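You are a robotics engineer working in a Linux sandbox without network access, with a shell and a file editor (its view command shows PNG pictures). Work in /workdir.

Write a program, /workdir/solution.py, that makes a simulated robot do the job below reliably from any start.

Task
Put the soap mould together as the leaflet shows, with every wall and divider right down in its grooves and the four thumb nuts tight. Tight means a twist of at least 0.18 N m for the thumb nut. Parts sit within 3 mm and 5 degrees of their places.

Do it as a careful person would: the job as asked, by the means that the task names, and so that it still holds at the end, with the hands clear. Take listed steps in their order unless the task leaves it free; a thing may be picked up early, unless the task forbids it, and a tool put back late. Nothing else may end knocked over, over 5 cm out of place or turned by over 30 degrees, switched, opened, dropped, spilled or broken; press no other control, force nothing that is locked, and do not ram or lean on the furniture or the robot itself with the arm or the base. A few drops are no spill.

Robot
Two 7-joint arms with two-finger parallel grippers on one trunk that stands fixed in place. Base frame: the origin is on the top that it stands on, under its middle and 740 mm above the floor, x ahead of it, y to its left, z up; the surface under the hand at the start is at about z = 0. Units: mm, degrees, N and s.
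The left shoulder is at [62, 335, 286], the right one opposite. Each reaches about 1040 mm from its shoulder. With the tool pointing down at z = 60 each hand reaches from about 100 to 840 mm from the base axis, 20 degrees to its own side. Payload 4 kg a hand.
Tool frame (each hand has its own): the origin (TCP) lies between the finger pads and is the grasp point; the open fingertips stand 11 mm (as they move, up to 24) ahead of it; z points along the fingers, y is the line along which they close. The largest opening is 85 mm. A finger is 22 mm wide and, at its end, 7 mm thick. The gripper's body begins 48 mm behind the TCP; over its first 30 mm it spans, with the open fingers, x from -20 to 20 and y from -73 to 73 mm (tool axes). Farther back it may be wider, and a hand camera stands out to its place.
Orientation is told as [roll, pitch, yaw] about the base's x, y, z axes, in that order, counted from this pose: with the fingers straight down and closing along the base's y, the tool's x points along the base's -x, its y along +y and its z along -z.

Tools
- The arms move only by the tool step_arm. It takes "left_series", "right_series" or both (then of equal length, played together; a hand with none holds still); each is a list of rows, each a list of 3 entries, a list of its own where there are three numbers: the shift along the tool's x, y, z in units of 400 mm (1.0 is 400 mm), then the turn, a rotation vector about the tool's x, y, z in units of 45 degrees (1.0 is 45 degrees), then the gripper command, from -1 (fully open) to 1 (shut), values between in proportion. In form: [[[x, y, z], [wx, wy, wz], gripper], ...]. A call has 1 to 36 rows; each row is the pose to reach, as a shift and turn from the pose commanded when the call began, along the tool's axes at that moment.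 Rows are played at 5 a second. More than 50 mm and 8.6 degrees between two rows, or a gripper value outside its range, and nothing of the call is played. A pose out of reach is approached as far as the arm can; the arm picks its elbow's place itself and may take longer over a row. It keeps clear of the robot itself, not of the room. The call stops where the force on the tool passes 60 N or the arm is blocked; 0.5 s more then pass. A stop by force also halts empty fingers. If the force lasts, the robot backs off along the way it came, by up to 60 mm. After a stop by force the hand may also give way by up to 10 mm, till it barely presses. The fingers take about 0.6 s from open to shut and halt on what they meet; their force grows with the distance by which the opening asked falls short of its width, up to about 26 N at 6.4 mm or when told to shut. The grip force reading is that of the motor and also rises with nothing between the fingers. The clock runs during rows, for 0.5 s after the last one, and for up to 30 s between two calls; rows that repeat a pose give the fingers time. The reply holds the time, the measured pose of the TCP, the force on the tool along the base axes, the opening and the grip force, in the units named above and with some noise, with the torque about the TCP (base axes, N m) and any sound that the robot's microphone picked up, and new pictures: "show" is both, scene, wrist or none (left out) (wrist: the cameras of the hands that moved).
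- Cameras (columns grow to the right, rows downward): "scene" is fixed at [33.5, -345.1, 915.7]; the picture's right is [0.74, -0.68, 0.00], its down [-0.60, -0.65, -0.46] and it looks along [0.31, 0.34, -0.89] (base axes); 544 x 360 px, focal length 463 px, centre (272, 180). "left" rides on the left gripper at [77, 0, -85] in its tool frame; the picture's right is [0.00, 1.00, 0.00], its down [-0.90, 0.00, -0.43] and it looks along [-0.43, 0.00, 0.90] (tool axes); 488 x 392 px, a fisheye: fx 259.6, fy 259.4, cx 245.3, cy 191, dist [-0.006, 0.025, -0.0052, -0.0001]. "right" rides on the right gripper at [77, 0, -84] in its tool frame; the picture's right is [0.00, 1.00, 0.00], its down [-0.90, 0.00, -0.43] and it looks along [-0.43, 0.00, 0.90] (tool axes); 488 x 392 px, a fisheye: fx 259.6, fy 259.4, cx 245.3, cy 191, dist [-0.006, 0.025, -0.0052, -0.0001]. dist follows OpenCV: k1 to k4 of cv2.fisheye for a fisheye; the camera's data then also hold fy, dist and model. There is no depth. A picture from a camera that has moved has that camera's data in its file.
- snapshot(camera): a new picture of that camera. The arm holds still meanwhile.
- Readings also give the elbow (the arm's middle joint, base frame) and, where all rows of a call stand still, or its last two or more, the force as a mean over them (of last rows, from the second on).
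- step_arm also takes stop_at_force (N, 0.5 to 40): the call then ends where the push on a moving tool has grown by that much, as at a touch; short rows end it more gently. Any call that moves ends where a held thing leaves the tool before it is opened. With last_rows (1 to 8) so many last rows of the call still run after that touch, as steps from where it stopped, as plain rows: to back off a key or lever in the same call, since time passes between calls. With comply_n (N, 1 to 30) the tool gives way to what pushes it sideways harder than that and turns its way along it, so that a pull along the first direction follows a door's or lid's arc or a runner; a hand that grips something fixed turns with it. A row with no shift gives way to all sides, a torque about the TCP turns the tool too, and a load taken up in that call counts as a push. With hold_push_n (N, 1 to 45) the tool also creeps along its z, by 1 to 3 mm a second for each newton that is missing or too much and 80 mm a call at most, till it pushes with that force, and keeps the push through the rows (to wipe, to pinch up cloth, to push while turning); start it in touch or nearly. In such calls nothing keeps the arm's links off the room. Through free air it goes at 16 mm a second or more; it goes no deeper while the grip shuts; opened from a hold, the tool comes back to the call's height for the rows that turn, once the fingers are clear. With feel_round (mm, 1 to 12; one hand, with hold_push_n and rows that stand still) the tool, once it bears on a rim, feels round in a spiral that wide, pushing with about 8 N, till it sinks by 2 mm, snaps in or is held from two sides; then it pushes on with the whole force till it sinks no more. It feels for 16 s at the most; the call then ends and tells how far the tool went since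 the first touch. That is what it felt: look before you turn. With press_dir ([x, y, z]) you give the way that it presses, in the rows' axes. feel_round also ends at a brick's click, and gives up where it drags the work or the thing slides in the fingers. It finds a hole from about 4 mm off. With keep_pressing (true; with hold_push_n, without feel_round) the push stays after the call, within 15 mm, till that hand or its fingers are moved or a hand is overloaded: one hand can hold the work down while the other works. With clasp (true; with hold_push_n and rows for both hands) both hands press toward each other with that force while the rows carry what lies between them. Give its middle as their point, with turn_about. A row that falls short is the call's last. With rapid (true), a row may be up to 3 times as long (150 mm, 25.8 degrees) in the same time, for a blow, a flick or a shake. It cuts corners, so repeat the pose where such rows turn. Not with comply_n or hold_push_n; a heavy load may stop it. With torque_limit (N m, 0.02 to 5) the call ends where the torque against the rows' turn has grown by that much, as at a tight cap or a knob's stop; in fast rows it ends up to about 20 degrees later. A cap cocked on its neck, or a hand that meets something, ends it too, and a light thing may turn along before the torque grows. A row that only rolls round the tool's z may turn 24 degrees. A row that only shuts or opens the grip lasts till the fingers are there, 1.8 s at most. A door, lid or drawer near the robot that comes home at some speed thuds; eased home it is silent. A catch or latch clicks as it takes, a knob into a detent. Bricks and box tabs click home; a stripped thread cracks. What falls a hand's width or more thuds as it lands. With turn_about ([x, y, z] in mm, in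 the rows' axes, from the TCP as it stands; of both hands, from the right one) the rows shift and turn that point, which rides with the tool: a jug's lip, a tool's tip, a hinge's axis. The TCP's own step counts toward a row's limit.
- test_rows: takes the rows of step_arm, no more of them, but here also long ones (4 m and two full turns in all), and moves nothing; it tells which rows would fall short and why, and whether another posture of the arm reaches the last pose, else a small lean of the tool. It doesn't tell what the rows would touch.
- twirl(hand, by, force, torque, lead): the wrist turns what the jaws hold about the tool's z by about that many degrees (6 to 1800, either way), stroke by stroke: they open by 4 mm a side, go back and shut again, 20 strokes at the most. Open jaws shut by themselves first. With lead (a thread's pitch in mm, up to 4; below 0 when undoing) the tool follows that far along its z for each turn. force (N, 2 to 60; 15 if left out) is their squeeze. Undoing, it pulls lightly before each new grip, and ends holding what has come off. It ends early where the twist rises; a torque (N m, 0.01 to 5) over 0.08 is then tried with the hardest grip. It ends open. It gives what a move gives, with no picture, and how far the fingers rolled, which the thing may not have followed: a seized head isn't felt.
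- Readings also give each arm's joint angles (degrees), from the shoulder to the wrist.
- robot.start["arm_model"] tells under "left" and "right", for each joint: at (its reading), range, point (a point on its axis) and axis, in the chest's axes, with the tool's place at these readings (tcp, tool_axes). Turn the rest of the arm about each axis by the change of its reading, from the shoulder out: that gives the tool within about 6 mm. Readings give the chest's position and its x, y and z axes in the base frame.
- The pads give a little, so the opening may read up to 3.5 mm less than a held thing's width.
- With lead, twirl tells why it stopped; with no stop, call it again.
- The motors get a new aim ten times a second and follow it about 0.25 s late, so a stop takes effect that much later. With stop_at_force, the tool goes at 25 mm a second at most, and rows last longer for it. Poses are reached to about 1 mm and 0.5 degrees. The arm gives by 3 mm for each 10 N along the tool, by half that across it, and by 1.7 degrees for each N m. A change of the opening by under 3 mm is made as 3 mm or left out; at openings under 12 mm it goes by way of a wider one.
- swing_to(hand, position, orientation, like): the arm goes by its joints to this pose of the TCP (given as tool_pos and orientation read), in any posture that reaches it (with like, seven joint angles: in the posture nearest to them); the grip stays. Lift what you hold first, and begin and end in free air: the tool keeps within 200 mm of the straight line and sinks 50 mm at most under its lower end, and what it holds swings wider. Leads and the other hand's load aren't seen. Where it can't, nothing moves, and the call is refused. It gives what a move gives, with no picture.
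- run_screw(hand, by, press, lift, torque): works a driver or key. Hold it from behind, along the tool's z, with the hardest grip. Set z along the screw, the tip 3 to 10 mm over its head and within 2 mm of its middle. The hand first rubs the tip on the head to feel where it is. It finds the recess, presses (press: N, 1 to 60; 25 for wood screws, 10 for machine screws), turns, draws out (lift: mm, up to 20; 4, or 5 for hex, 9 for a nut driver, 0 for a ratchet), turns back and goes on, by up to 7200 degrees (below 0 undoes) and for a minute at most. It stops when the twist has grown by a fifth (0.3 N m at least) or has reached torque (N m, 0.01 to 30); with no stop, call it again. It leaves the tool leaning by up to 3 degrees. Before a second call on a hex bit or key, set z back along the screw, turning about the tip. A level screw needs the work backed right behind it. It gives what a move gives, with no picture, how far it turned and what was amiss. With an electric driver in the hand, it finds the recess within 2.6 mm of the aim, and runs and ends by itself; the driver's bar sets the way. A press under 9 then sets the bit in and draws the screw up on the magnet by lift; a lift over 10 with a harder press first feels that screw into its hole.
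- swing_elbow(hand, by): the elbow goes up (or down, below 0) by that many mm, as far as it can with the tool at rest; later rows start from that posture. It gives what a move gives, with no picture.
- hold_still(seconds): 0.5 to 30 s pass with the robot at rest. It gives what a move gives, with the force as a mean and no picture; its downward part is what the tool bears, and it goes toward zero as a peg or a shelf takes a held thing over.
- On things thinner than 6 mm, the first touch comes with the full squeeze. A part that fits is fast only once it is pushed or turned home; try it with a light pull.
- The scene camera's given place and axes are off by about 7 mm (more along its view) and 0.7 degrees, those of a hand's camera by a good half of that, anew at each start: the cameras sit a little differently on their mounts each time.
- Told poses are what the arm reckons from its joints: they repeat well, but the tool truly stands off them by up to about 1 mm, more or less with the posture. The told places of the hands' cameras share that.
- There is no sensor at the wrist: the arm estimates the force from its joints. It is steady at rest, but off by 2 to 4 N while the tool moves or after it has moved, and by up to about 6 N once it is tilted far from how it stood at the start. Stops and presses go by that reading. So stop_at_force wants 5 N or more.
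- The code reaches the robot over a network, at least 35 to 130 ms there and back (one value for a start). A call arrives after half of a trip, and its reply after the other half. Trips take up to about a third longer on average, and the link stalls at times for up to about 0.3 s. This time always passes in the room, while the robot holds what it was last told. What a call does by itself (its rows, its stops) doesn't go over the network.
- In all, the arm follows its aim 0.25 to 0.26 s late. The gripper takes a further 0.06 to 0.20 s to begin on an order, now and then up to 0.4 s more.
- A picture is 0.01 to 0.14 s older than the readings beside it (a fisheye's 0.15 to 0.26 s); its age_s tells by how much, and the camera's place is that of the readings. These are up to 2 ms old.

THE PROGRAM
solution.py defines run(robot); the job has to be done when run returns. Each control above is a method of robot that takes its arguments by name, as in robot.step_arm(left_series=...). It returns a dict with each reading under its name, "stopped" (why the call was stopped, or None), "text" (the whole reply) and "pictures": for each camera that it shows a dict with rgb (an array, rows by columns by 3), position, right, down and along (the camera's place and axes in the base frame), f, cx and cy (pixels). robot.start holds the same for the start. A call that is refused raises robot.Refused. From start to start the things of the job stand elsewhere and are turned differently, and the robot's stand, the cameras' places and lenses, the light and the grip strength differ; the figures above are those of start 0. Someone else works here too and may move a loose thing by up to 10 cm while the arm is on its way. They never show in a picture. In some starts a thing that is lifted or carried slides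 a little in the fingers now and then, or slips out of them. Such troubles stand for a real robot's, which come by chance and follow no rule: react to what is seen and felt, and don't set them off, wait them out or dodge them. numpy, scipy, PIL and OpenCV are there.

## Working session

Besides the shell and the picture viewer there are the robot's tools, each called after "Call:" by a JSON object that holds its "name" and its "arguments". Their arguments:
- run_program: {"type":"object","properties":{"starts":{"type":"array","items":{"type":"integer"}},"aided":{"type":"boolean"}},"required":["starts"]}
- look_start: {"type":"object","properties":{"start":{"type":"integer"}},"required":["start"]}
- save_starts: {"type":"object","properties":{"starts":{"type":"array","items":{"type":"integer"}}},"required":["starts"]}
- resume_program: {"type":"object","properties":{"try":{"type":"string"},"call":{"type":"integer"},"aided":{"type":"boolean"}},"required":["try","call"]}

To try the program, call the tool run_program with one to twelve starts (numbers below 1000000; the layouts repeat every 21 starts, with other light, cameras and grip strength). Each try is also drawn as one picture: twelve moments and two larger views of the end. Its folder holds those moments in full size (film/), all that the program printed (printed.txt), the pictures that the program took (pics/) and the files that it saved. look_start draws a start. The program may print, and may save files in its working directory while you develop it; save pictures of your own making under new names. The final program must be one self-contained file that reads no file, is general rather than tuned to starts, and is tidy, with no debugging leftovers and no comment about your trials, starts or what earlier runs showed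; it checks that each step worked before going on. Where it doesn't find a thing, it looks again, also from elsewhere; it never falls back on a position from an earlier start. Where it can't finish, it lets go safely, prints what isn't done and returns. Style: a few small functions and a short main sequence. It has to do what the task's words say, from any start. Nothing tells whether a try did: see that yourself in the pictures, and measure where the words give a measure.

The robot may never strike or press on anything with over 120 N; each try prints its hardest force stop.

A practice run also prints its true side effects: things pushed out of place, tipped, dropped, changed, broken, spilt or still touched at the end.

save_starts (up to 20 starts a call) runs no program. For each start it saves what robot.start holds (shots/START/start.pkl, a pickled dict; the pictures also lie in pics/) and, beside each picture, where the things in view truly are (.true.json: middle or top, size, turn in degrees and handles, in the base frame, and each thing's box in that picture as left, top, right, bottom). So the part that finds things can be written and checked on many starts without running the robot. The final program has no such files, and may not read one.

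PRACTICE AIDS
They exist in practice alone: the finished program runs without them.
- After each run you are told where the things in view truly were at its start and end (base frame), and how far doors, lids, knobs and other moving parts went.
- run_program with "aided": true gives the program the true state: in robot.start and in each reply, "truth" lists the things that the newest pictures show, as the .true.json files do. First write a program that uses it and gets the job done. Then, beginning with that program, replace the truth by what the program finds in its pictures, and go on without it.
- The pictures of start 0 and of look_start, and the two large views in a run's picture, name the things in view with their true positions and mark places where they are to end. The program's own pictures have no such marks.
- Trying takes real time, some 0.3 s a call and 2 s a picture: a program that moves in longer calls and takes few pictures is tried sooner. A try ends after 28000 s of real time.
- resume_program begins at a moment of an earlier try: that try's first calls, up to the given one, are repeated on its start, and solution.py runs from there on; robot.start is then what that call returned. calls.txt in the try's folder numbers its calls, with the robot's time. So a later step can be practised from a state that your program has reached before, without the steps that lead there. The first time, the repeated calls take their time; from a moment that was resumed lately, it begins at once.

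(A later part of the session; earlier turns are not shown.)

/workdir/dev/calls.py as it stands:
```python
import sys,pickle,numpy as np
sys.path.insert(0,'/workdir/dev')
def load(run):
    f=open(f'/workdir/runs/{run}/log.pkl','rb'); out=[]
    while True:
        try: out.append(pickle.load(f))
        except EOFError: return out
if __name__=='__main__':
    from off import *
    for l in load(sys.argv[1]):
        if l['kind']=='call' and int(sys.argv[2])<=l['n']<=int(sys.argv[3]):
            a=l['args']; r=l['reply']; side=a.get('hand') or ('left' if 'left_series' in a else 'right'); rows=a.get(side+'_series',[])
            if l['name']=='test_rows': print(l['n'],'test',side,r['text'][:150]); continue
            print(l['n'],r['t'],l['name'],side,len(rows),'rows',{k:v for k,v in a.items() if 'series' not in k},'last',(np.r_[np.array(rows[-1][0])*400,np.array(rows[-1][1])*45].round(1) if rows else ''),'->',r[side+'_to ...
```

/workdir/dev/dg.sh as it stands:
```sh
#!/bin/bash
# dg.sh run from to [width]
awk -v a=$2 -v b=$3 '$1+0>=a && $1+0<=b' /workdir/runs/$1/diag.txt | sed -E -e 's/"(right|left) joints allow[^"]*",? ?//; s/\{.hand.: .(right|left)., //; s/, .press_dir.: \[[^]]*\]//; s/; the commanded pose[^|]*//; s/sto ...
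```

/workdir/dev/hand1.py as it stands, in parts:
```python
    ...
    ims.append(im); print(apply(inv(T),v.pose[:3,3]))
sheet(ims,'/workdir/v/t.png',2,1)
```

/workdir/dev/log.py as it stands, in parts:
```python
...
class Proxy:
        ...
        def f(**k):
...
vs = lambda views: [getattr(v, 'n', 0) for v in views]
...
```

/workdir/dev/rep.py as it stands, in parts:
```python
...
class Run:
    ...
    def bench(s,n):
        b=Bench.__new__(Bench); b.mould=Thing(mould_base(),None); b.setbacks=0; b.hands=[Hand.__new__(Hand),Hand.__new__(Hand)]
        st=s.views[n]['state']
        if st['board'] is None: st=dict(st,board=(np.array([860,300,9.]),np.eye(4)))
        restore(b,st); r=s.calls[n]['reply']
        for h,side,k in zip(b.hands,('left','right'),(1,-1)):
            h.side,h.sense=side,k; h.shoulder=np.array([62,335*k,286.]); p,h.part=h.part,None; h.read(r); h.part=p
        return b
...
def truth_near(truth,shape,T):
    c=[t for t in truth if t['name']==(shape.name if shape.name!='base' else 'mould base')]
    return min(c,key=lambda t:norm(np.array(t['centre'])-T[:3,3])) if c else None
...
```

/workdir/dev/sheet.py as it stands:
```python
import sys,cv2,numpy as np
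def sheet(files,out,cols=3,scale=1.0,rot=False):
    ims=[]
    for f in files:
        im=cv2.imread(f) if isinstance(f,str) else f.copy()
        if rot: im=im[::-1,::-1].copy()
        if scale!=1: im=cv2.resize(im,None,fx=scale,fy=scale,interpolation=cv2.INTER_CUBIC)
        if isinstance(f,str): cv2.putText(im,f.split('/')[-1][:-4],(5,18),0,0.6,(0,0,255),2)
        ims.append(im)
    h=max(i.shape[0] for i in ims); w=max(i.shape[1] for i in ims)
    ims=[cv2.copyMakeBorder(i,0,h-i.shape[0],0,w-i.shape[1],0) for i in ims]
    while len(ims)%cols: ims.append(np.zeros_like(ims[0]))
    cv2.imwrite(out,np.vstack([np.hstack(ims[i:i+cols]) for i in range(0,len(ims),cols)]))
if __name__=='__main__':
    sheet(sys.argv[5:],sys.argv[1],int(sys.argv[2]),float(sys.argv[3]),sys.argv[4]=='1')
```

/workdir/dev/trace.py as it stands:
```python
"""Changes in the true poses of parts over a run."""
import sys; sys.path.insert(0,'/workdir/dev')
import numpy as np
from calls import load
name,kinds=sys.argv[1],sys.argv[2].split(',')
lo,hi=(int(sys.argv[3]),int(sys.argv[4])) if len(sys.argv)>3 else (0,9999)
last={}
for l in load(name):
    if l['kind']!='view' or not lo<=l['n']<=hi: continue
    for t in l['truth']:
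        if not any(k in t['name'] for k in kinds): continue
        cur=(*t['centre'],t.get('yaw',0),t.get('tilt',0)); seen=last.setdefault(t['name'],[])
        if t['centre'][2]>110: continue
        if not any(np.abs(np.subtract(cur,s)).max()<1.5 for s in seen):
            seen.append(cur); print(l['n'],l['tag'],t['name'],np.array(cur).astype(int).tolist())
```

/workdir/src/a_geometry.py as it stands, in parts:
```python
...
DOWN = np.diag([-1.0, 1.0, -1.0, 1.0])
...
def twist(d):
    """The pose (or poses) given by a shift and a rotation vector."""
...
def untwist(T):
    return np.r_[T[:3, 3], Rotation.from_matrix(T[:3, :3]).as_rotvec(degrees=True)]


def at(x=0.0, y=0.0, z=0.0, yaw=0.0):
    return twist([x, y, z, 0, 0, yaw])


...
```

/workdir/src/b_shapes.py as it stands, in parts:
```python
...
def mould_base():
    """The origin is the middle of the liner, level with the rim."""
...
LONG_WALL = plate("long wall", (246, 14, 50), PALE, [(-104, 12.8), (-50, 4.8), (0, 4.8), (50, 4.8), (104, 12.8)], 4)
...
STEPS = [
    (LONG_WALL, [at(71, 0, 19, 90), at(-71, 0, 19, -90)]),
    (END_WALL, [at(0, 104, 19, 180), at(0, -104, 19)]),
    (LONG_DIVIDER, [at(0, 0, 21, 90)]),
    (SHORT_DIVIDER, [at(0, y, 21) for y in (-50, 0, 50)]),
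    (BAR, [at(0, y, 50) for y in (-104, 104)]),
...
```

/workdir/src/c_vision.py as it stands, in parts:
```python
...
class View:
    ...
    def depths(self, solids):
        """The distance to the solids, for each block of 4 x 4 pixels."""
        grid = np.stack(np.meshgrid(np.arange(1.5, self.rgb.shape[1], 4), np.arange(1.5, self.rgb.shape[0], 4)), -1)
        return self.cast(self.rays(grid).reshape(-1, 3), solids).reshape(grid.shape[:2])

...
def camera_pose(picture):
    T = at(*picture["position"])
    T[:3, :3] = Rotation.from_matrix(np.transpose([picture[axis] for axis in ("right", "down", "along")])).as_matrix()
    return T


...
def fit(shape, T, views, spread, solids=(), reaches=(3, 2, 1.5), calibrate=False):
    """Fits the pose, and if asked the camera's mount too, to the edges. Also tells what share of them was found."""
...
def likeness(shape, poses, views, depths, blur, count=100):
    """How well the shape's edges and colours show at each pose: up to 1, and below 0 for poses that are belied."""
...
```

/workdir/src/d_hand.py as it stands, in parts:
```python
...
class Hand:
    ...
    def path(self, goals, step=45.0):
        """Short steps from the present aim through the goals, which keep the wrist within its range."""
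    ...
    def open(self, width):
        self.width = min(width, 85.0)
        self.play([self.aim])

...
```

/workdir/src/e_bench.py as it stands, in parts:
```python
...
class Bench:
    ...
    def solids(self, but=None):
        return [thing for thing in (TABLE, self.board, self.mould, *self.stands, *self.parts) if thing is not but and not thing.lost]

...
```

```bash
cd /workdir && cat dev/off.py dev/rep.py; cat > /tmp/h3.py <<'E'
import sys,pickle,numpy as np
sys.path.insert(0,'/workdir/dev')
from calls import load
from off import *
L=load(sys.argv[1]); calls={l['n']:l for l in L if l['kind']=='call'}
k=0
for l in L:
    if l['kind']=='view':
        k+=1
        if k%int(sys.argv[2]): continue
        r=calls[l['n']]['reply']; s=l['side']
        T=at(*r[s+'_tool_pos']); T[:3,:3]=Rotation.from_euler('xyz',r[s+'_orientation'],degrees=True).as_matrix()@DOWN[:3,:3]
        C=inv(T)@camera_pose(l['pic']); c0=l['state']['hands'][s=='right']['camera']
        print(l['n'],s,r[s+'_orientation'],C[:3,3].round(2),c0[:3,3].round(2),untwist(inv(c0)@C).round(2))
E
python3 /tmp/h3.py 015_start13 9
```

```text
import sys,pickle,time,glob
sys.path.insert(0,'/workdir/dev')
for f in sorted(glob.glob('/workdir/src/[a-c]_*.py')): exec(compile(open(f).read(),f,'exec'))
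from sheet import sheet
np.set_printoptions(suppress=True,linewidth=200,precision=2)
KIND={s.name:s for s in (LONG_WALL,END_WALL,LONG_DIVIDER,SHORT_DIVIDER,BAR,NUT)}
def truth_pose(t):
    yaw=t.get('yaw',0)+(90 if t['name'] in('clamp bar','mould base') else 0)
    if t['name']=='mould base': return at(*t['centre'][:2],RIM_Z,(yaw+90)%180-90)
    return at(*t['centre'],yaw)
def show(T): return np.r_[T[:3,3],heading(T),tilt(T)].round(1)
class H:
    def __init__(s,l): s.camera=inv(l['tool'])@camera_pose(l['pic']); s.mount=np.eye(4); s.opening=85
def views_of(log):
    hands={}; out=[]
    for l in log:
        if 'pic' not in l or 'side' not in l: continue
        if l['side'] not in hands:
            ls=[m for m in log if m.get('side')==l['side']]; hands[l['side']]=h=H(l)
            h.camera=h.camera@twist(np.median([untwist(inv(h.camera)@inv(m['tool'])@camera_pose(m['pic'])) for m in ls],0))
            if 'mount' in ls[-1]: h.mount=ls[-1]['mount']
        h=hands[l['side']]; h.opening=l['opening']; v=View(l['pic'],h); v.l=l; v.tag=l['tag']; v.side=l['side']; out.append(v)
    for side,h in hands.items():
        t=np.concatenate([v.tints()[:200:4,::4].reshape(-1,3) for v in out if v.side==side][:6]); h.board_tint=np.median(t[(t[:,0]<-0.04)&(t[:,2]>3.7)],0)
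    return hands,out
def draw(v,items,scale=1,solids=()):
    im=cv2.resize(v.rgb[...,::-1],None,fx=scale,fy=scale,interpolation=cv2.INTER_CUBIC)
    for k,(s,T) in enumerate(items):
        m=match(s,T,v,1.5,solids); p=v.project(apply(T,m[0]))
        for q,f,n,st in zip(p,m[1],m[2],m[4]):
            cv2.circle(im,tuple(np.int32((q+.5)*scale)),1 if scale>1 else 0,(0,255,0) if abs((q-f)@n)<.8 and st>.5 else (0,0,255),-1)
    return im
"""Loads a logged run for offline work."""
import sys,pickle,time,glob,types
sys.path.insert(0,'/workdir/dev')
for f in sorted(glob.glob('/workdir/src/[a-z]_*.py')): exec(compile(open(f).read(),f,'exec'))
_src=open('/workdir/dev/log.py').read(); exec(_src[:_src.index('class Proxy')])
from sheet import sheet
from calls import load
class Run:
    def __init__(s,name):
        s.name=name; s.log=load(name); s.views={l['n']:l for l in s.log if l['kind']=='view'}; s.calls={l['n']:l for l in s.log if l['kind']=='call'}
    def bench(s,n):
        b=Bench.__new__(Bench); b.mould=Thing(mould_base(),None); b.setbacks=0; b.hands=[Hand.__new__(Hand),Hand.__new__(Hand)]
        st=s.views[n]['state']
        if st['board'] is None: st=dict(st,board=(np.array([860,300,9.]),np.eye(4)))
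        restore(b,st); r=s.calls[n]['reply']
        for h,side,k in zip(b.hands,('left','right'),(1,-1)):
            h.side,h.sense=side,k; h.shoulder=np.array([62,335*k,286.]); p,h.part=h.part,None; h.read(r); h.part=p
        return b
    def view(s,n,b=None):
        l=s.views[n]; b=b or s.bench(n); h=b.hands[l['side']=='right']; h.opening=l['opening']
        pic=dict(l['pic']); pic['rgb']=cv2.imdecode(pic['rgb'],1); v=View(pic,h); v.n=n; v.truth=l['truth']; v.tag=l['tag']; return v
def truth_near(truth,shape,T):
    c=[t for t in truth if t['name']==(shape.name if shape.name!='base' else 'mould base')]
    return min(c,key=lambda t:norm(np.array(t['centre'])-T[:3,3])) if c else None
def draw(v,items,scale=1,solids=(),crop=None):
    im=cv2.resize(v.rgb[...,::-1],None,fx=scale,fy=scale,interpolation=cv2.INTER_CUBIC); P=[]
    for s,T in items:
        m=match(s,T,v,1.5,solids); p=v.project(apply(T,m[0])); P+=list(p)
        for q,f,n,st in zip(p,m[1],m[2],m[4]):
            cv2.circle(im,tuple(np.int32((q+.5)*scale)),1 if scale>1 else 0,(0,255,0) if abs((q-f)@n)<.8 and st>.5 else (0,0,255),-1)
    if crop:
        c=np.int32(np.mean(P,0)*scale); h=crop*scale//2; c=np.clip(c,h,np.array(im.shape[1::-1])-h); im=im[c[1]-h:c[1]+h,c[0]-h:c[0]+h].copy()
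    cv2.putText(im,str(v.n),(5,18),0,0.6,(0,0,255),2)
    return im
22 right [0.0, 0.0, -179.9] [ 78.    -0.06 -84.3 ] [ 75.8   0.1 -84.3] [-0.16 -1.98 -0.95  0.21 -0.15 -0.09]
41 left [0.0, 0.0, 31.3] [ 77.07   0.28 -84.6 ] [ 76.8   -0.08 -85.1 ] [ 0.36 -0.46  0.34 -0.04 -0.1  -0.05]
81 left [-0.1, 0.1, -90.3] [ 76.75  -0.15 -84.77] [ 76.8   -0.08 -85.1 ] [-0.07 -0.1   0.32  0.12 -0.08  0.03]
119 left [0.2, -0.2, 180.0] [ 76.6    0.1  -84.97] [ 76.8   -0.08 -85.1 ] [ 0.18  0.12  0.2   0.15 -0.15  0.  ]
158 left [0.1, 0.1, -179.9] [ 76.55   0.08 -84.97] [ 76.8   -0.08 -85.1 ] [ 0.16  0.17  0.23  0.16 -0.22 -0.03]
190 left [-0.2, 0.1, 89.6] [ 76.85   0.07 -84.77] [ 76.8   -0.08 -85.1 ] [ 0.15 -0.19  0.28  0.04 -0.19 -0.04]
238 right [0.0, 0.0, 180.0] [ 77.8  -0.1 -84.6] [ 75.8   0.1 -84.3] [-0.2  -1.67 -1.14  0.23 -0.14 -0.07]
284 right [0.3, -0.6, 179.8] [ 77.92  -0.03 -84.62] [ 75.8   0.1 -84.3] [-0.13 -1.77 -1.21  0.25 -0.09 -0.11]
334 right [-0.1, 0.0, -179.7] [ 78.1   -0.24 -84.5 ] [ 75.8   0.1 -84.3] [-0.34 -1.99 -1.18  0.27 -0.11 -0.11]
380 right [0.0, 0.2, 179.9] [ 77.99  -0.24 -84.43] [ 75.8   0.1 -84.3] [-0.34 -1.92 -1.07  0.17 -0.09 -0.16]
419 right [0.0, 0.0, 180.0] [ 78.2   0.  -84.4] [ 75.8   0.1 -84.3] [-0.1  -2.12 -1.13  0.22 -0.16 -0.07]
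448 right [0.0, -0.2, -179.9] [ 78.01  -0.06 -84.47] [ 75.8   0.1 -84.3] [-0.16 -1.91 -1.11  0.2  -0.12 -0.07]
482 right [0.0, 0.0, -120.0] [ 77.53   1.08 -84.7 ] [ 75.8   0.1 -84.3] [ 0.98 -1.39 -1.11  0.29 -0.04 -0.09]
533 right [0.3, 0.2, 0.5] [ 75.7    0.3  -84.54] [ 75.8   0.1 -84.3] [ 0.2   0.19 -0.17  0.04 -0.04 -0.04]
562 right [-3.0, -3.6, -90.3] [ 76.97   1.03 -84.77] [ 75.8   0.1 -84.3] [ 0.94 -0.85 -0.93  0.16 -0.01 -0.06]
600 left [1.7, -1.7, 110.3] [ 76.75   0.17 -85.05] [ 76.8   -0.08 -85.1 ] [ 0.25  0.02  0.07  0.05 -0.17 -0.06]
635 left [0.0, -0.1, 164.7] [ 76.8    0.1  -85.03] [ 76.8   -0.08 -85.1 ] [ 0.18 -0.03  0.06  0.18 -0.21 -0.07]
664 left [-0.2, -0.1, 149.6] [ 76.7    0.07 -84.83] [ 76.8   -0.08 -85.1 ] [ 0.15 -0.02  0.28  0.1  -0.2  -0.07]
```

```bash
cd /workdir && cat > /tmp/h4.py <<'E'
import sys
sys.path.insert(0,'/workdir/dev')
from rep import *
np.set_printoptions(precision=2)
def toolpose(r,s):
    T=at(*r[s+'_tool_pos']); T[:3,:3]=Rotation.from_euler('xyz',r[s+'_orientation'],degrees=True).as_matrix()@DOWN[:3,:3]; return T
for name in sys.argv[1:]:
    R=Run(name)
    for side in ('left','right'):
        A=[];b=[];A2=[];b2=[]
        ns=[n for n,l in R.views.items() if l['side']==side]
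        c0=R.views[ns[0]]['state']['hands'][side=='right']['camera']
        for n in ns:
            T=toolpose(R.calls[n]['reply'],side); C=camera_pose(R.views[n]['pic'])
            A.append(np.c_[T[:3,:3],np.eye(3)]); b.append(C[:3,3]-T[:3,3])
            A2.append(np.c_[T[:3,:3],np.eye(3)]); b2.append(untwist(C@inv(T@c0))[3:])
        A=np.concatenate(A); b=np.concatenate(b); b2=np.concatenate(b2)
        x=np.linalg.lstsq(A,b,rcond=0.02)[0]; x2=np.linalg.lstsq(A,b2,rcond=0.02)[0]
        print(name,side,len(ns),'cam',x[:2],'offset',x[3:5],'rms %.2f'%(A@x-b).std(),'| rot',x2[3:5],'rms %.3f'%(A@x2-b2).std())
E
python3 /tmp/h4.py 015_start13 015_start1 015_start4 015_start5 015_start7 015_start0
```

```text
015_start13 left 77 cam [76.76 -0.1 ] offset [-0.16 -0.07] rms 0.25 | rot [ 0.07 -0.08] rms 0.030
015_start13 right 92 cam [77.05 -0.14] offset [1.4  0.08] rms 0.88 | rot [ 0.07 -0.09] rms 0.029
015_start1 left 45 cam [76.89 -0.02] offset [ 0.   -0.29] rms 0.17 | rot [-0.04  0.01] rms 0.027
015_start1 right 82 cam [76.85 -0.02] offset [-0.2   1.09] rms 0.66 | rot [-0.03 -0.  ] rms 0.027
015_start4 left 89 cam [76.85  0.  ] offset [-0.05  0.27] rms 0.15 | rot [0.01 0.04] rms 0.032
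015_start4 right 102 cam [76.82  0.01] offset [ 0.24 -1.16] rms 0.16 | rot [0.   0.04] rms 0.031
015_start5 left 55 cam [76.81 -0.05] offset [-0.26  0.  ] rms 0.20 | rot [ 0.01 -0.06] rms 0.029
015_start5 right 46 cam [76.93  0.02] offset [1.12 0.17] rms 0.14 | rot [ 0.   -0.07] rms 0.030
015_start7 left 79 cam [77.1   0.17] offset [ 0.01 -0.02] rms 0.42 | rot [-0.09  0.02] rms 0.031
015_start7 right 33 cam [76.69 -0.02] offset [-1.26  0.62] rms 0.19 | rot [-0.09  0.01] rms 0.029
015_start0 left 45 cam [76.81  0.04] offset [0.12 0.34] rms 0.18 | rot [0.07 0.02] rms 0.030
015_start0 right 23 cam [77.2  -0.07] offset [-0.03 -1.44] rms 0.88 | rot [0.07 0.  ] rms 0.029
```

```bash
cd /workdir && cat > /tmp/h5.py <<'E'
import sys
sys.path.insert(0,'/workdir/dev')
from rep import *
np.set_printoptions(precision=2)
def toolpose(r,s):
    T=at(*r[s+'_tool_pos']); T[:3,:3]=Rotation.from_euler('xyz',r[s+'_orientation'],degrees=True).as_matrix()@DOWN[:3,:3]; return T
for name in sys.argv[1:]:
    R=Run(name)
    for side in ('left','right'):
      k=side=='right'
      for variant in 'abc':
        def view(n,b):
            v=R.view(n,b); T=toolpose(R.calls[n]['reply'],side); h=b.hands[k]
            if variant=='b': v.told=T@h.camera
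            if variant=='c':
                Rm=v.told[:3,:3]@h.camera[:3,:3].T; T[:3,:3]=Rm; v.told=T@h.camera
            v.tool=T; return v
        cal=[n for n,l in R.views.items() if l['side']==side and l['tag']=='calibrate'][:4]
        later=[n for n,l in R.views.items() if l['side']==side and l['tag'] in('put',)][1::2][:12]
        b=R.bench(cal[0]); h=b.hands[k]; h.mount=np.eye(4); vs=[view(n,b) for n in cal]
        pose,q=fit(b.mould.shape,b.mould.pose,vs,(20,20,0,0,0,10),reaches=(12,8,5,3,2,1.5),calibrate=True)
        each=np.array([untwist(inv(pose)@fit(b.mould.shape,pose,[v],(3,3,3,1,1,1),reaches=(2,1.5))[0]) for v in vs])
        t=truth_near(vs[0].truth,b.mould.shape,pose)
        out=[]
        for n in later:
            b2=R.bench(n); b2.hands[k].mount=h.mount; v=view(n,b2); P,qq=fit(b2.mould.shape,b2.mould.pose,[v],(3,3,0,0,0,1),b2.solids(b2.mould),(4,3,2,1.5))
            tt=truth_near(v.truth,b.mould.shape,P); out.append(np.array(tt['centre'][:2])-P[:2,3])
        out=np.array(out).reshape(-1,2)
        print(name[4:],side[0],variant,'q %.2f'%q,'T',np.array(t['centre'][:2])-pose[:2,3],'each rms',np.sqrt((each**2).mean(0))[:3],'later',len(out),out.mean(0),'sd',out.std(0))
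E
python3 /tmp/h5.py 015_start13 015_start1 015_start4 015_start5 015_start0 2>&1 | grep -v Warn
```

```text
start13 l a q 1.00 T [-0.29  0.13] each rms [0.05 0.12 0.29] later 7 [-0.24  0.26] sd [0.31 0.34]
start13 l b q 1.00 T [-0.14  0.61] each rms [0.11 0.12 0.17] later 7 [-0.02  0.54] sd [0.37 0.25]
start13 l c q 1.00 T [-0.48  0.36] each rms [0.1  0.12 0.16] later 7 [-0.24  0.38] sd [0.27 0.27]
start13 r a q 1.00 T [-1.25 -0.55] each rms [0.07 0.12 0.15] later 10 [-1.04 -0.97] sd [0.45 0.33]
start13 r b q 1.00 T [0.18 0.01] each rms [0.09 0.08 0.07] later 10 [ 0.29 -0.53] sd [0.38 0.41]
start13 r c q 1.00 T [-0.05 -0.29] each rms [0.06 0.1  0.13] later 10 [ 0.04 -0.57] sd [0.36 0.36]
start1 l a q 1.00 T [-0.12  0.52] each rms [0.14 0.27 0.06] later 6 [-0.24  0.36] sd [0.24 0.49]
start1 l b q 1.00 T [-0.2   0.05] each rms [0.11 0.32 0.07] later 6 [-0.26  0.01] sd [0.18 0.51]
start1 l c q 1.00 T [-0.06  0.22] each rms [0.14 0.33 0.05] later 6 [-0.19  0.16] sd [0.26 0.48]
start1 r a q 1.00 T [ 0.09 -0.81] each rms [0.04 0.07 0.05] later 9 [ 0.05 -0.87] sd [0.27 0.53]
start1 r b q 1.00 T [-0.04  0.08] each rms [0.04 0.06 0.08] later 9 [-0.03  0.08] sd [0.37 0.5 ]
start1 r c q 1.00 T [-0.01  0.22] each rms [0.06 0.09 0.05] later 9 [-0.01  0.09] sd [0.32 0.57]
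start4 l a q 1.00 T [-0.62  0.32] each rms [0.12 0.18 0.13] later 10 [-0.44  0.08] sd [0.31 0.16]
start4 l b q 1.00 T [-0.92  0.5 ] each rms [0.05 0.13 0.1 ] later 10 [-0.59  0.34] sd [0.36 0.2 ]
start4 l c q 1.00 T [-0.81  0.54] each rms [0.04 0.13 0.1 ] later 10 [-0.54  0.37] sd [0.33 0.12]
start4 r a q 1.00 T [0.1 1.4] each rms [0.08 0.17 0.09] later 11 [-0.06  1.09] sd [0.41 0.54]
start4 r b q 1.00 T [0.19 0.07] each rms [0.08 0.15 0.19] later 11 [ 0.16 -0.04] sd [0.46 0.29]
start4 r c q 1.00 T [0.35 0.19] each rms [0.08 0.18 0.2 ] later 11 [ 0.27 -0.11] sd [0.41 0.3 ]
start5 l a q 0.96 T [0.36 0.91] each rms [0.11 0.24 0.73] later 7 [0.49 0.69] sd [0.24 0.42]
start5 l b q 0.98 T [0.09 1.08] each rms [0.11 0.21 0.67] later 7 [0.48 0.59] sd [0.56 0.4 ]
start5 l c q 0.97 T [0. 1.] each rms [0.11 0.25 0.67] later 7 [0.34 0.63] sd [0.45 0.41]
start5 r a q 0.99 T [-1.71 -0.47] each rms [0.13 0.29 0.18] later 5 [-0.88  0.19] sd [0.2  0.32]
start5 r b q 0.98 T [-0.38 -0.36] each rms [0.15 0.42 0.27] later 5 [0.47 0.16] sd [0.11 0.31]
start5 r c q 0.99 T [-0.61 -0.23] each rms [0.14 0.31 0.26] later 5 [0.32 0.2 ] sd [0.19 0.38]
start0 l a q 0.98 T [-0.06 -1.05] each rms [0.14 0.19 0.21] later 6 [-0.19 -0.87] sd [0.31 0.36]
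start0 l b q 0.96 T [ 0.01 -0.43] each rms [0.27 0.22 0.19] later 6 [-0.17 -0.27] sd [0.28 0.27]
start0 l c q 0.98 T [ 0.06 -0.65] each rms [0.2  0.16 0.18] later 6 [-0.11 -0.42] sd [0.27 0.32]
start0 r a q 1.00 T [0.6  0.38] each rms [0.04 0.06 0.09] later 1 [0.91 0.26] sd [0. 0.]
start0 r b q 1.00 T [ 0.32 -0.71] each rms [0.07 0.13 0.1 ] later 1 [ 0.36 -0.46] sd [0. 0.]
start0 r c q 1.00 T [ 0.26 -0.94] each rms [0.08 0.14 0.1 ] later 1 [ 0.26 -0.7 ] sd [0. 0.]
```

```bash
cd /workdir && cat > /tmp/h6.py <<'E'
import sys,numpy as np
sys.path.insert(0,'/workdir/dev')
from calls import load
for run in sys.argv[1:]:
    out={'left':[],'right':[]}
    for l in load(run):
        if l['kind']!='call' or l['name']=='test_rows': continue
        r=l['reply']
        for s,k in (('left',1),('right',-1)):
            if np.linalg.norm(np.array(r[s+'_tool_pos'])-[380,460*k,280])<5:
                j=np.round(r[s+'_joint angles']).astype(int).tolist()
                if not out[s] or np.abs(np.array(j)-out[s][-1][1]).max()>8: out[s].append((l['n'],j))
    for s in out: print(run[4:],s[0],' '.join('%d:%s'%(n,','.join(map(str,j))) for n,j in out[s])[:330])
E
python3 /tmp/h6.py 015_start13 015_start4 015_start34 015_start3 015_start1; python3 - <<'E'
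import pickle
s=pickle.load(open('/workdir/shots/0/start.pkl','rb'))
print(s['arm_model']['left']['range'],s['arm_model']['right']['range'])
import sys; sys.path.insert(0,'/workdir/dev')
from calls import load
for l in load('015_start13'):
    if l['kind']=='call' and l['name']=='twirl': print([ (k,v) for k,v in l['reply'].items() if not k.startswith(('left','right','text','chest','truth'))]); break
E
```

```text
start13 l 14:-2,7,22,105,-3,69,26 224:-17,7,6,105,-1,68,24 688:-46,9,-28,103,5,69,17
start13 r 3:-38,8,-18,104,3,69,19 33:-76,17,-67,103,16,71,4 597:-11,7,13,104,-2,69,25
start4 l 14:20,8,50,106,-7,69,31 532:13,8,40,105,-6,69,30 623:4,7,30,105,-4,69,27 682:32,11,66,106,-11,70,36
start4 r 3:-51,9,-33,104,5,69,16 33:-144,-23,-96,103,-24,75,53 545:-144,-38,-79,102,-38,86,70
start34 l 14:0,7,25,105,-3,68,26 202:-8,7,16,104,-2,69,25
start34 r 3:106,-10,123,106,9,69,15 33:43,27,94,105,-27,78,57
start3 l 14:12,7,39,105,-5,69,29 357:-13,7,10,104,-1,69,24
start3 r 3:-27,7,-5,104,1,69,22 33:-77,19,-71,102,19,72,1
start1 l 14:13,8,40,105,-5,69,29 198:1,7,27,105,-4,69,27
start1 r 3:-33,8,-12,104,2,69,20 33:-74,16,-65,103,16,71,5
[[-175.0, 175.0], [-126.0, 126.0], [-175.0, 175.0], [2.0, 145.0], [-175.0, 175.0], [-117.0, 117.0], [-175.0, 175.0]] [[-175.0, 175.0], [-126.0, 126.0], [-175.0, 175.0], [2.0, 145.0], [-175.0, 175.0], [-117.0, 117.0], [-175.0, 175.0]]
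[('stopped', None), ('t', 861.9), ('fingers rolled', 600.0), ('strokes', 5)]
```

```bash
cd /workdir && for s in 0 1 3 4 5 7 13 18 20 34; do echo "== $s"; grep -E "MISHAP|REFUSED" runs/015_start$s/diag.txt | sed -E 's/ +/ /g; s/^ ?([0-9]+) [0-9.]+ MISHAP in ([a-z_]+) /\1 \2: /' | awk '{n=$1; $1=""; if($0==last){c++} else {if(last!="") printf "%s%s x%d;", first, last, c; first=n; last=$0; c=1}} END{printf "%s%s x%d\n", first, last, c}' | sed 's/the //g; s/ x1;/;/g' | cut -c1-900; done
```

```text
== 0
240 install: short divider is not right down;257 pick: a short divider slipped out of fingers;265 choose_pick: no hand can get at short divider x10
== 1
231 install: short divider is not right down x3;336 pick: short divider does not show clearly;370 install: short divider is not right down;525 misfit: right hand did not get where it should;527 start_nut: right hand did not get where it should x11
== 3
378 pick: right hand did not get where it should;429 set_down: there is no place to set thumb nut down x1
== 4
224 install: short divider is not in its place;258 install: short divider is not right down x6;518 hand_over: left hand did not get where it should x8;567 install: short divider is not right down;593 pick: short divider does not show clearly;750 start_nut: thumb nut has not gone down its thread;840 misfit: right hand did not get where it should;842 start_nut: right hand did not get where it should x11
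== 5
117 put: left hand did not get where it should;203 relocate: short divider is not where it was;389 misfit: right hand did not get where it should;391 start_nut: right hand did not get where it should x11
== 7
157 follow_mould: mould was not where it had been;220 pick: a short divider slipped out of fingers;287 relocate: short divider is not where it was;395 follow_mould: mould was not where it had been;400 relocate: clamp bar is not where it was;414 choose_pick: no hand can get at clamp bar x10
== 13
155 pick: a long divider slipped out of fingers;257 install: short divider is not right down;284 install: short divider is not in its place;319 install: short divider is not right down;439 pick: a thumb nut slipped out of fingers;492 misfit: right hand did not get where it should;494 start_nut: right hand did not get where it should x6
== 18
359 pick: right hand did not get where it should;410 set_down: there is no place to set thumb nut down x1
== 20
233 install: short divider is not in its place x2;296 install: short divider is not right down;335 grasp: fingers did not get round short divider;356 hand_over: right hand did not get where it should x6;403 install: short divider is not right down;429 pick: short divider does not show clearly x1
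== 34
340 misfit: right hand did not get where it should;342 start_nut: right hand did not get where it should x4;401 misfit: right hand did not get where it should;403 start_nut: right hand did not get where it should x11
```

```bash
cd /workdir && dev/dg.sh 015_start0 228 268 210; python3 dev/trace.py 015_start0 "short divider" 200 300 | tail -8; grep -h "60 N\|passed" runs/015_start4/diag.txt | head -3 | cut -c1-400
```

```text
 229 444.5 misfit
 233 449.0 -> refine base [231, 233] q 0.57 moved [3.3 0. 0. 0. 0. 0. ] T[-2.3 0.2 0. ] dyaw -0 tilt 0
 233 449.0 mould [231, 233] q 0.58 moved [3.3 0. 0. ] T[-2.3 0.2 0. ] dyaw -0 tilt 0
 233 449.0 -> refine short divider [231, 233] q 0.94 moved [ 1.4 1.9 22.1 -0. -7.4 -0.3] T[-2.9 1.1 -1.1] dyaw 0 tilt 7
 233 449.0 -> misfit [ 1.4 1.9 22.1 -0. -7.4 -0.3]
 233 449.0 press_down
 236 457.7 right {'stop_at_force': 12} pos [381.7, 87.7, 95.3] F [0.5, 0.8, 0.1] w 0.0 | r21 TOUCH
 239 464.4 right {'stop_at_force': 12} pos [436.2, 88.4, 95.8] F [-0.6, 1.5, -1.3] w 0.0 | r17 TOUCH
 240 465.5 -> press_down 2.8
 240 465.5 MISHAP in install the short divider is not right down
 241 466.5 install short divider 2 setbacks 1
 241 466.5 pick short divider [ 405.9 87.9 70.1 -179.2 7.4] fallen
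 242 466.5 -> choose_pick right grip [ 0. 0. 26. 0. 0. 0.] roll 61 tilt 7
 246 470.9 -> refine short divider [244, 246] q 0.90 moved [ 0.9 -1.7 -23. -0.2 7.1 0.9] T[2. 0.4 0.5] dyaw 0 tilt 0
 246 470.9 -> relocate [402.3 89.4 48. 2.7 180. ] T[1.7 0.6 0. ] dyaw -1 tilt 0 notches 26 other 11
 247 470.9 -> choose_pick right grip [-51. -0. -26. 180. 0. 0.] roll 60 tilt 0
 251 476.4 -> refine short divider [249, 251] q 0.82 moved [-2.2 -0.5 -2.2 -0.3 1.1 -0. ] T[-0.5 1. -2.2] dyaw 31 tilt 0
 251 476.4 -> relocate [401.9 89. 48. 1.5 180. ] T[ 2.1 1. -0. ] dyaw 0 tilt 0 notches 17 other 3
 252 476.4 -> choose_pick right grip [-51. -0. -26. 180. 0. 0.] roll 60 tilt 0
 255 483.0 -> grasp width 3.8 off [-0. 0. 0.7 0. -0.1 0. ]
 257 485.8 right {} pos [452.8, 89.9, 175.0] F [0.8, 0.1, -0.3] w 0.0 | r3 the held thing left the tool
 257 485.8 MISHAP in pick a short divider slipped out of the fingers
 257 485.8 install short divider 2 setbacks 2
 257 485.8 look_around short divider [ 401.9 88.7 149.6 -125.4 179.8]
 265 494.7 -> search short divider [259, 261] [ 305.8 -208.3 30. 0.5 0. ] -0.38 cpu 2.3
 265 494.7 -> search short divider [259, 261] [ 301.3 -216.2 21.5 1.3 2.5] 0.56 cpu 2.4
 265 494.7 pick short divider [ 301.3 -216.2 21.5 1.3 2.5] fallen
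 265 494.7 MISHAP in choose_pick no hand can get at the short divider
 265 494.7 install short divider 2 setbacks 3
 265 494.7 pick short divider [ 304.9 -207.8 30. -179. 0. ] 
 265 494.7 MISHAP in choose_pick no hand can get at the short divider
 265 494.7 install short divider 2 setbacks 4
 265 494.7 pick short divider [ 301.3 -216.2 21.5 1.3 2.5] fallen
 265 494.7 MISHAP in choose_pick no hand can get at the short divider
 265 494.7 install short divider 2 setbacks 5
 265 494.7 pick short divider [ 304.9 -207.8 30. -179. 0. ] 
 265 494.7 MISHAP in choose_pick no hand can get at the short divider
 265 494.7 install short divider 2 setbacks 6
 265 494.7 pick short divider [ 301.3 -216.2 21.5 1.3 2.5] fallen
 265 494.7 MISHAP in choose_pick no hand can get at the short divider
 265 494.7 install short divider 2 setbacks 7
 265 494.7 pick short divider [ 304.9 -207.8 30. -179. 0. ] 
 265 494.7 MISHAP in choose_pick no hand can get at the short divider
 265 494.7 install short divider 2 setbacks 8
 265 494.7 pick short divider [ 301.3 -216.2 21.5 1.3 2.5] fallen
 265 494.7 MISHAP in choose_pick no hand can get at the short divider
 265 494.7 install short divider 2 setbacks 9
 265 494.7 pick short divider [ 304.9 -207.8 30. -179. 0. ] 
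 265 494.7 MISHAP in choose_pick no hand can get at the short divider
 265 494.7 install short divider 2 setbacks 10
 265 494.7 pick short divider [ 301.3 -216.2 21.5 1.3 2.5] fallen
 265 494.7 MISHAP in choose_pick no hand can get at the short divider
 265 494.7 install short divider 2 setbacks 11
 265 494.7 pick short divider [ 304.9 -207.8 30. -179. 0. ] 
 265 494.7 MISHAP in choose_pick no hand can get at the short divider
 266 505.6 END cpu 76 rss 172
210 pick short divider [306, -207, 30, 1, 0]
210 pick short divider [454, -205, 30, 1, 0]
210 pick short divider [404, 191, 48, 1, 0]
231 misfit short divider [403, 89, 69, 1, 7]
244 pick short divider [404, 90, 48, 2, 0]
259 look_around short divider [410, 91, 72, 10, 18]
```

```bash
cd /workdir && cat > /tmp/v1.py <<'E'
import sys
sys.path.insert(0,'/workdir/dev')
from rep import *
R=Run(sys.argv[1]); ns=[n for n in R.views if int(sys.argv[2])<=n<=int(sys.argv[3])]
print(ns)
ims=[]
for n in ns:
    v=R.view(n); im=v.rgb[...,::-1].copy(); cv2.putText(im,str(n),(5,18),0,0.6,(0,0,255),2); ims.append(im)
while len(ims)%2: ims.append(ims[0]*0)
cv2.imwrite('/workdir/v/t.png',np.vstack([np.hstack(ims[i:i+2]) for i in range(0,len(ims),2)]))
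E
python3 /tmp/v1.py 015_start0 257 265
```

```text
[259, 261, 263, 265]
```

View /workdir/v/t.png

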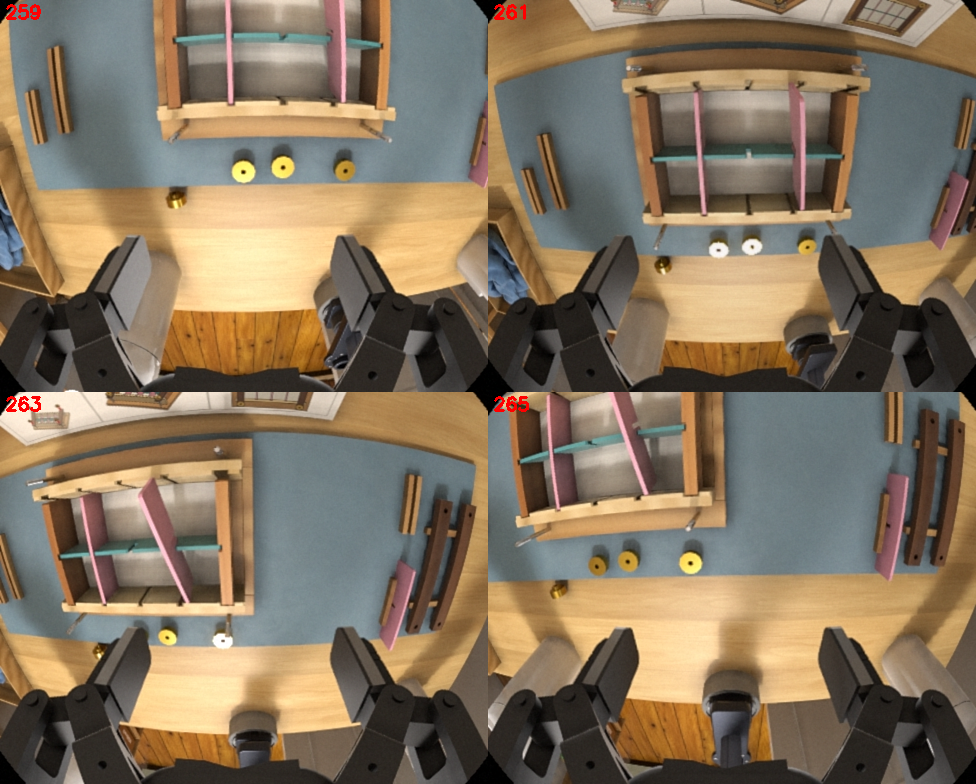

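```bash
cd /workdir && grep -H -B1 "slipped out" runs/0{08,09,10,12,13,14,15}_*/diag.txt | grep -v "^--" | sed -E 's/ +/ /g; s/runs\///; s/\/diag.txt//; s/F \[[^]]*\] M \[[^]]*\]//; s/\| \[.*//; s/;.*//' | cut -c1-150 | grep -v MISHAP; echo; cat runs/015_*/diag.txt | grep -E "step_arm (left|right) \{\}" | sed -E 's/.*\| (stopped in row [0-9]+ \((left|right) hand\): )?([^|]*)\|.*/\3/' | sed -E 's/[0-9.]+/N/g' | sort | uniq -c | sort -rn | cut -c1-250 | head
```

```text
012_start0- 110 211.5 step_arm left {} pos [370.9, 370.2, 172.7]  w 0.0 | stopped in row 3 (left hand): the held thing left the tool
015_start0- 257 485.8 step_arm right {} pos [452.8, 89.9, 175.0]  w 0.0 | stopped in row 3 (right hand): the held thing left the tool
015_start13- 155 288.8 step_arm left {} pos [380.4, 425.0, 85.3]  w 0.0 | stopped in row 4 (left hand): the held thing left the tool
015_start13- 439 738.2 step_arm right {} pos [256.0, 50.7, 48.9]  w 0.0 | stopped in row 2 (right hand): the held thing left the tool
015_start7- 220 439.4 step_arm left {} pos [342.3, 480.2, 88.0]  w 0.0 | stopped in row 4 (left hand): the held thing left the tool

     10 the arm was blocked (forearm on something outside); the commanded pose is now the measured one 
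      6 the arm was blocked; the commanded pose is now the measured one 
      5 the arm was blocked (hand on something outside); the commanded pose is now the measured one 
      4 the held thing left the tool; the commanded pose is now the measured one 
      1 the force on the tool passed its limit at N N (the readings are from after the stop); the commanded pose is now the measured one grep: runs/008_*/diag.txt: No such file or directory
grep: runs/009_*/diag.txt: No such file or directory
grep: runs/010_*/diag.txt: No such file or directory
```

```bash
cd /workdir && cat > /tmp/lean.py <<'E'
import sys
sys.path.insert(0,'/workdir/dev')
from rep import *
BASE=mould_base()
def leans(b,seat,views):
    foot=at(y=-7,z=-25); angles=np.arange(0,19,1.5)
    poses=b.mould.pose@seat@foot@twist(np.outer(angles,np.eye(6)[3]))@inv(foot)
    s=likeness(LONG_WALL,poses,views,[v.depths([(BASE,b.mould.pose)]) for v in views],1.5,250)
    return angles,s
for name in sys.argv[1:]:
    R=Run(name); out=[]
    for n,l in R.views.items():
        if l['tag']!='put' or len(l['state']['mboxes'])<len(BASE.boxes)+2*len(LONG_WALL.boxes): continue
        b=R.bench(n); v=R.view(n,b)
        b.mould.pose=fit(b.mould.shape,b.mould.pose,[v],(3,3,0,0,0,1),b.solids(b.mould),(6,4,3,2,1.5))[0]
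        o=[]
        for seat in STEPS[0][1]:
            a,s=leans(b,seat,[v]); t=truth_near(v.truth,LONG_WALL,b.mould.pose@seat)
            if t is None or norm(np.array(t['centre'])-(b.mould.pose@seat)[:3,3])>30: t={'tilt':-1}
            o.append('%s/%.0f(%.2f)'%(t['tilt'],a[s.argmax()],s[3:].max()-s[:2].max()))
        out.append('%d:%s'%(n,','.join(o)))
    print(name,' '.join(out))
E
python3 /tmp/lean.py 015_start7 015_start34 015_start1 015_start13 | sed 's/0\.\([0-9]\)/.\1/g'
```

```text
015_start7 108:0/0(-.57),0/0(-.36) 110:0/0(-.55),0/0(-.32) 135:0/0(-.48),12/12(.41) 137:0/0(-.42),12/12(.39) 171:13/12(.32),0/0(-.40) 173:13/12(.27),0/0(-.33) 198:0/0(-.38),0/0(-.28) 200:0/0(-.42),0/0(-.31) 243:0/0(-.43),0/0(-.40) 245:0/0(-.54),0/0(-.33) 269:0/0(-.49),0/0(-.38) 271:0/0(-.49),0/0(-.26) 310:0/0(-.39),0/0(-.31) 312:0/0(-.41),0/0(-.26) 343:4/3(-.10),14/15(.28) 345:4/3(-.07),14/15(.29) 375:3/2(-.30),13/14(.24) 377:3/2(-.32),13/14(.19)
015_start34 108:0/0(-.29),0/0(-.29) 110:0/0(-.31),0/0(-.25) 135:0/0(-.46),0/0(-.26) 137:0/0(-.43),0/2(-.18) 162:12/12(.34),0/0(-.24) 164:12/12(.40),0/0(-.24) 189:0/0(-.32),0/0(-.28) 191:0/0(-.47),0/0(-.21) 216:0/0(-.46),0/0(-.31) 218:0/0(-.52),0/0(-.19) 242:0/0(-.40),0/0(-.30) 244:0/0(-.45),0/0(-.31) 268:0/0(-.34),0/0(-.24) 270:0/0(-.27),0/0(-.23) 292:0/0(-.30),0/0(-.25) 294:0/0(-.38),0/0(-.22) 316:0/3(-.03),0/0(-.20) 318:0/2(-.07),0/0(-.22) 378:0/0(-.21),0/0(-.23) 380:0/0(-.15),0/0(-.05)
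015_start1 107:0/0(-.50),0/0(-.43) 109:0/0(-.48),0/0(-.41) 133:0/0(-.44),0/0(-.42) 135:0/0(-.56),0/0(-.35) 159:0/0(-.38),0/0(-.19) 161:0/0(-.44),0/0(-.28) 185:0/0(-.40),0/0(-.29) 187:0/0(-.53),0/0(-.30) 212:0/0(-.47),0/0(-.32) 214:0/0(-.52),0/0(-.26) 251:13/12(.50),0/0(-.41) 253:13/12(.50),0/0(-.41) 290:0/0(-.49),13/12(.41) 292:0/0(-.48),13/12(.28) 351:0/0(-.28),13/12(.24) 353:0/0(-.44),13/14(.15) 390:0/0(-.33),13/12(.28) 392:0/0(-.46),13/8(.09) 417:0/0(-.39),13/12(.27) 419:0/0(-.36),13/10(.15) 450:0/0(-.15),13/12(.27) 452:0/0(-.29),13/12(.22) 475:0/0(-.33),12/10(.26) 477:0/0(-.31),12/12(.24) 501:0/3(-.01),12/10(.41) 503:0/6(.02),12/12(.36)
015_start13 107:0/0(-.43),0/0(-.34) 109:0/0(-.42),0/0(-.26) 133:0/0(-.45),0/0(-.42) 135:0/0(-.32),0/0(-.34) 178:0/0(-.28),0/0(-.24) 180:0/0(-.37),0/0(-.25) 204:0/0(-.34),0/0(-.35) 206:0/0(-.35),0/0(-.29) 238:0/0(-.43),12/10(.25) 240:0/0(-.52),12/12(.31) 272:0/0(-.33),13/15(.23) 274:0/0(-.37),13/14(.19) 299:0/0(-.33),13/12(.15) 301:0/0(-.37),13/0(-.01) 334:0/0(-.48),0/0(-.29) 336:0/0(-.52),0/0(-.13) 368:0/0(-.47),0/0(-.36) 370:0/0(-.57),0/0(-.20) 394:0/0(-.34),0/0(-.28) 396:0/0(-.43),0/0(-.14) 419:0/0(-.37),0/0(-.25) 421:0/0(-.42),0/0(-.15) 467:0/0(-.34),0/0(-.26) 469:0/0(-.30),0/0(-.29) 533:0/0(-.09),0/0(-.18) 535:0/3(-.01),0/0(-.07) 571:0/0(-.13),0/0(-.30) 573:0/0(-.22),0/0(-.29) 611:0/0(-.19),0/0(-.22) 613:0/0(-.16),0/0(-.22)
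```

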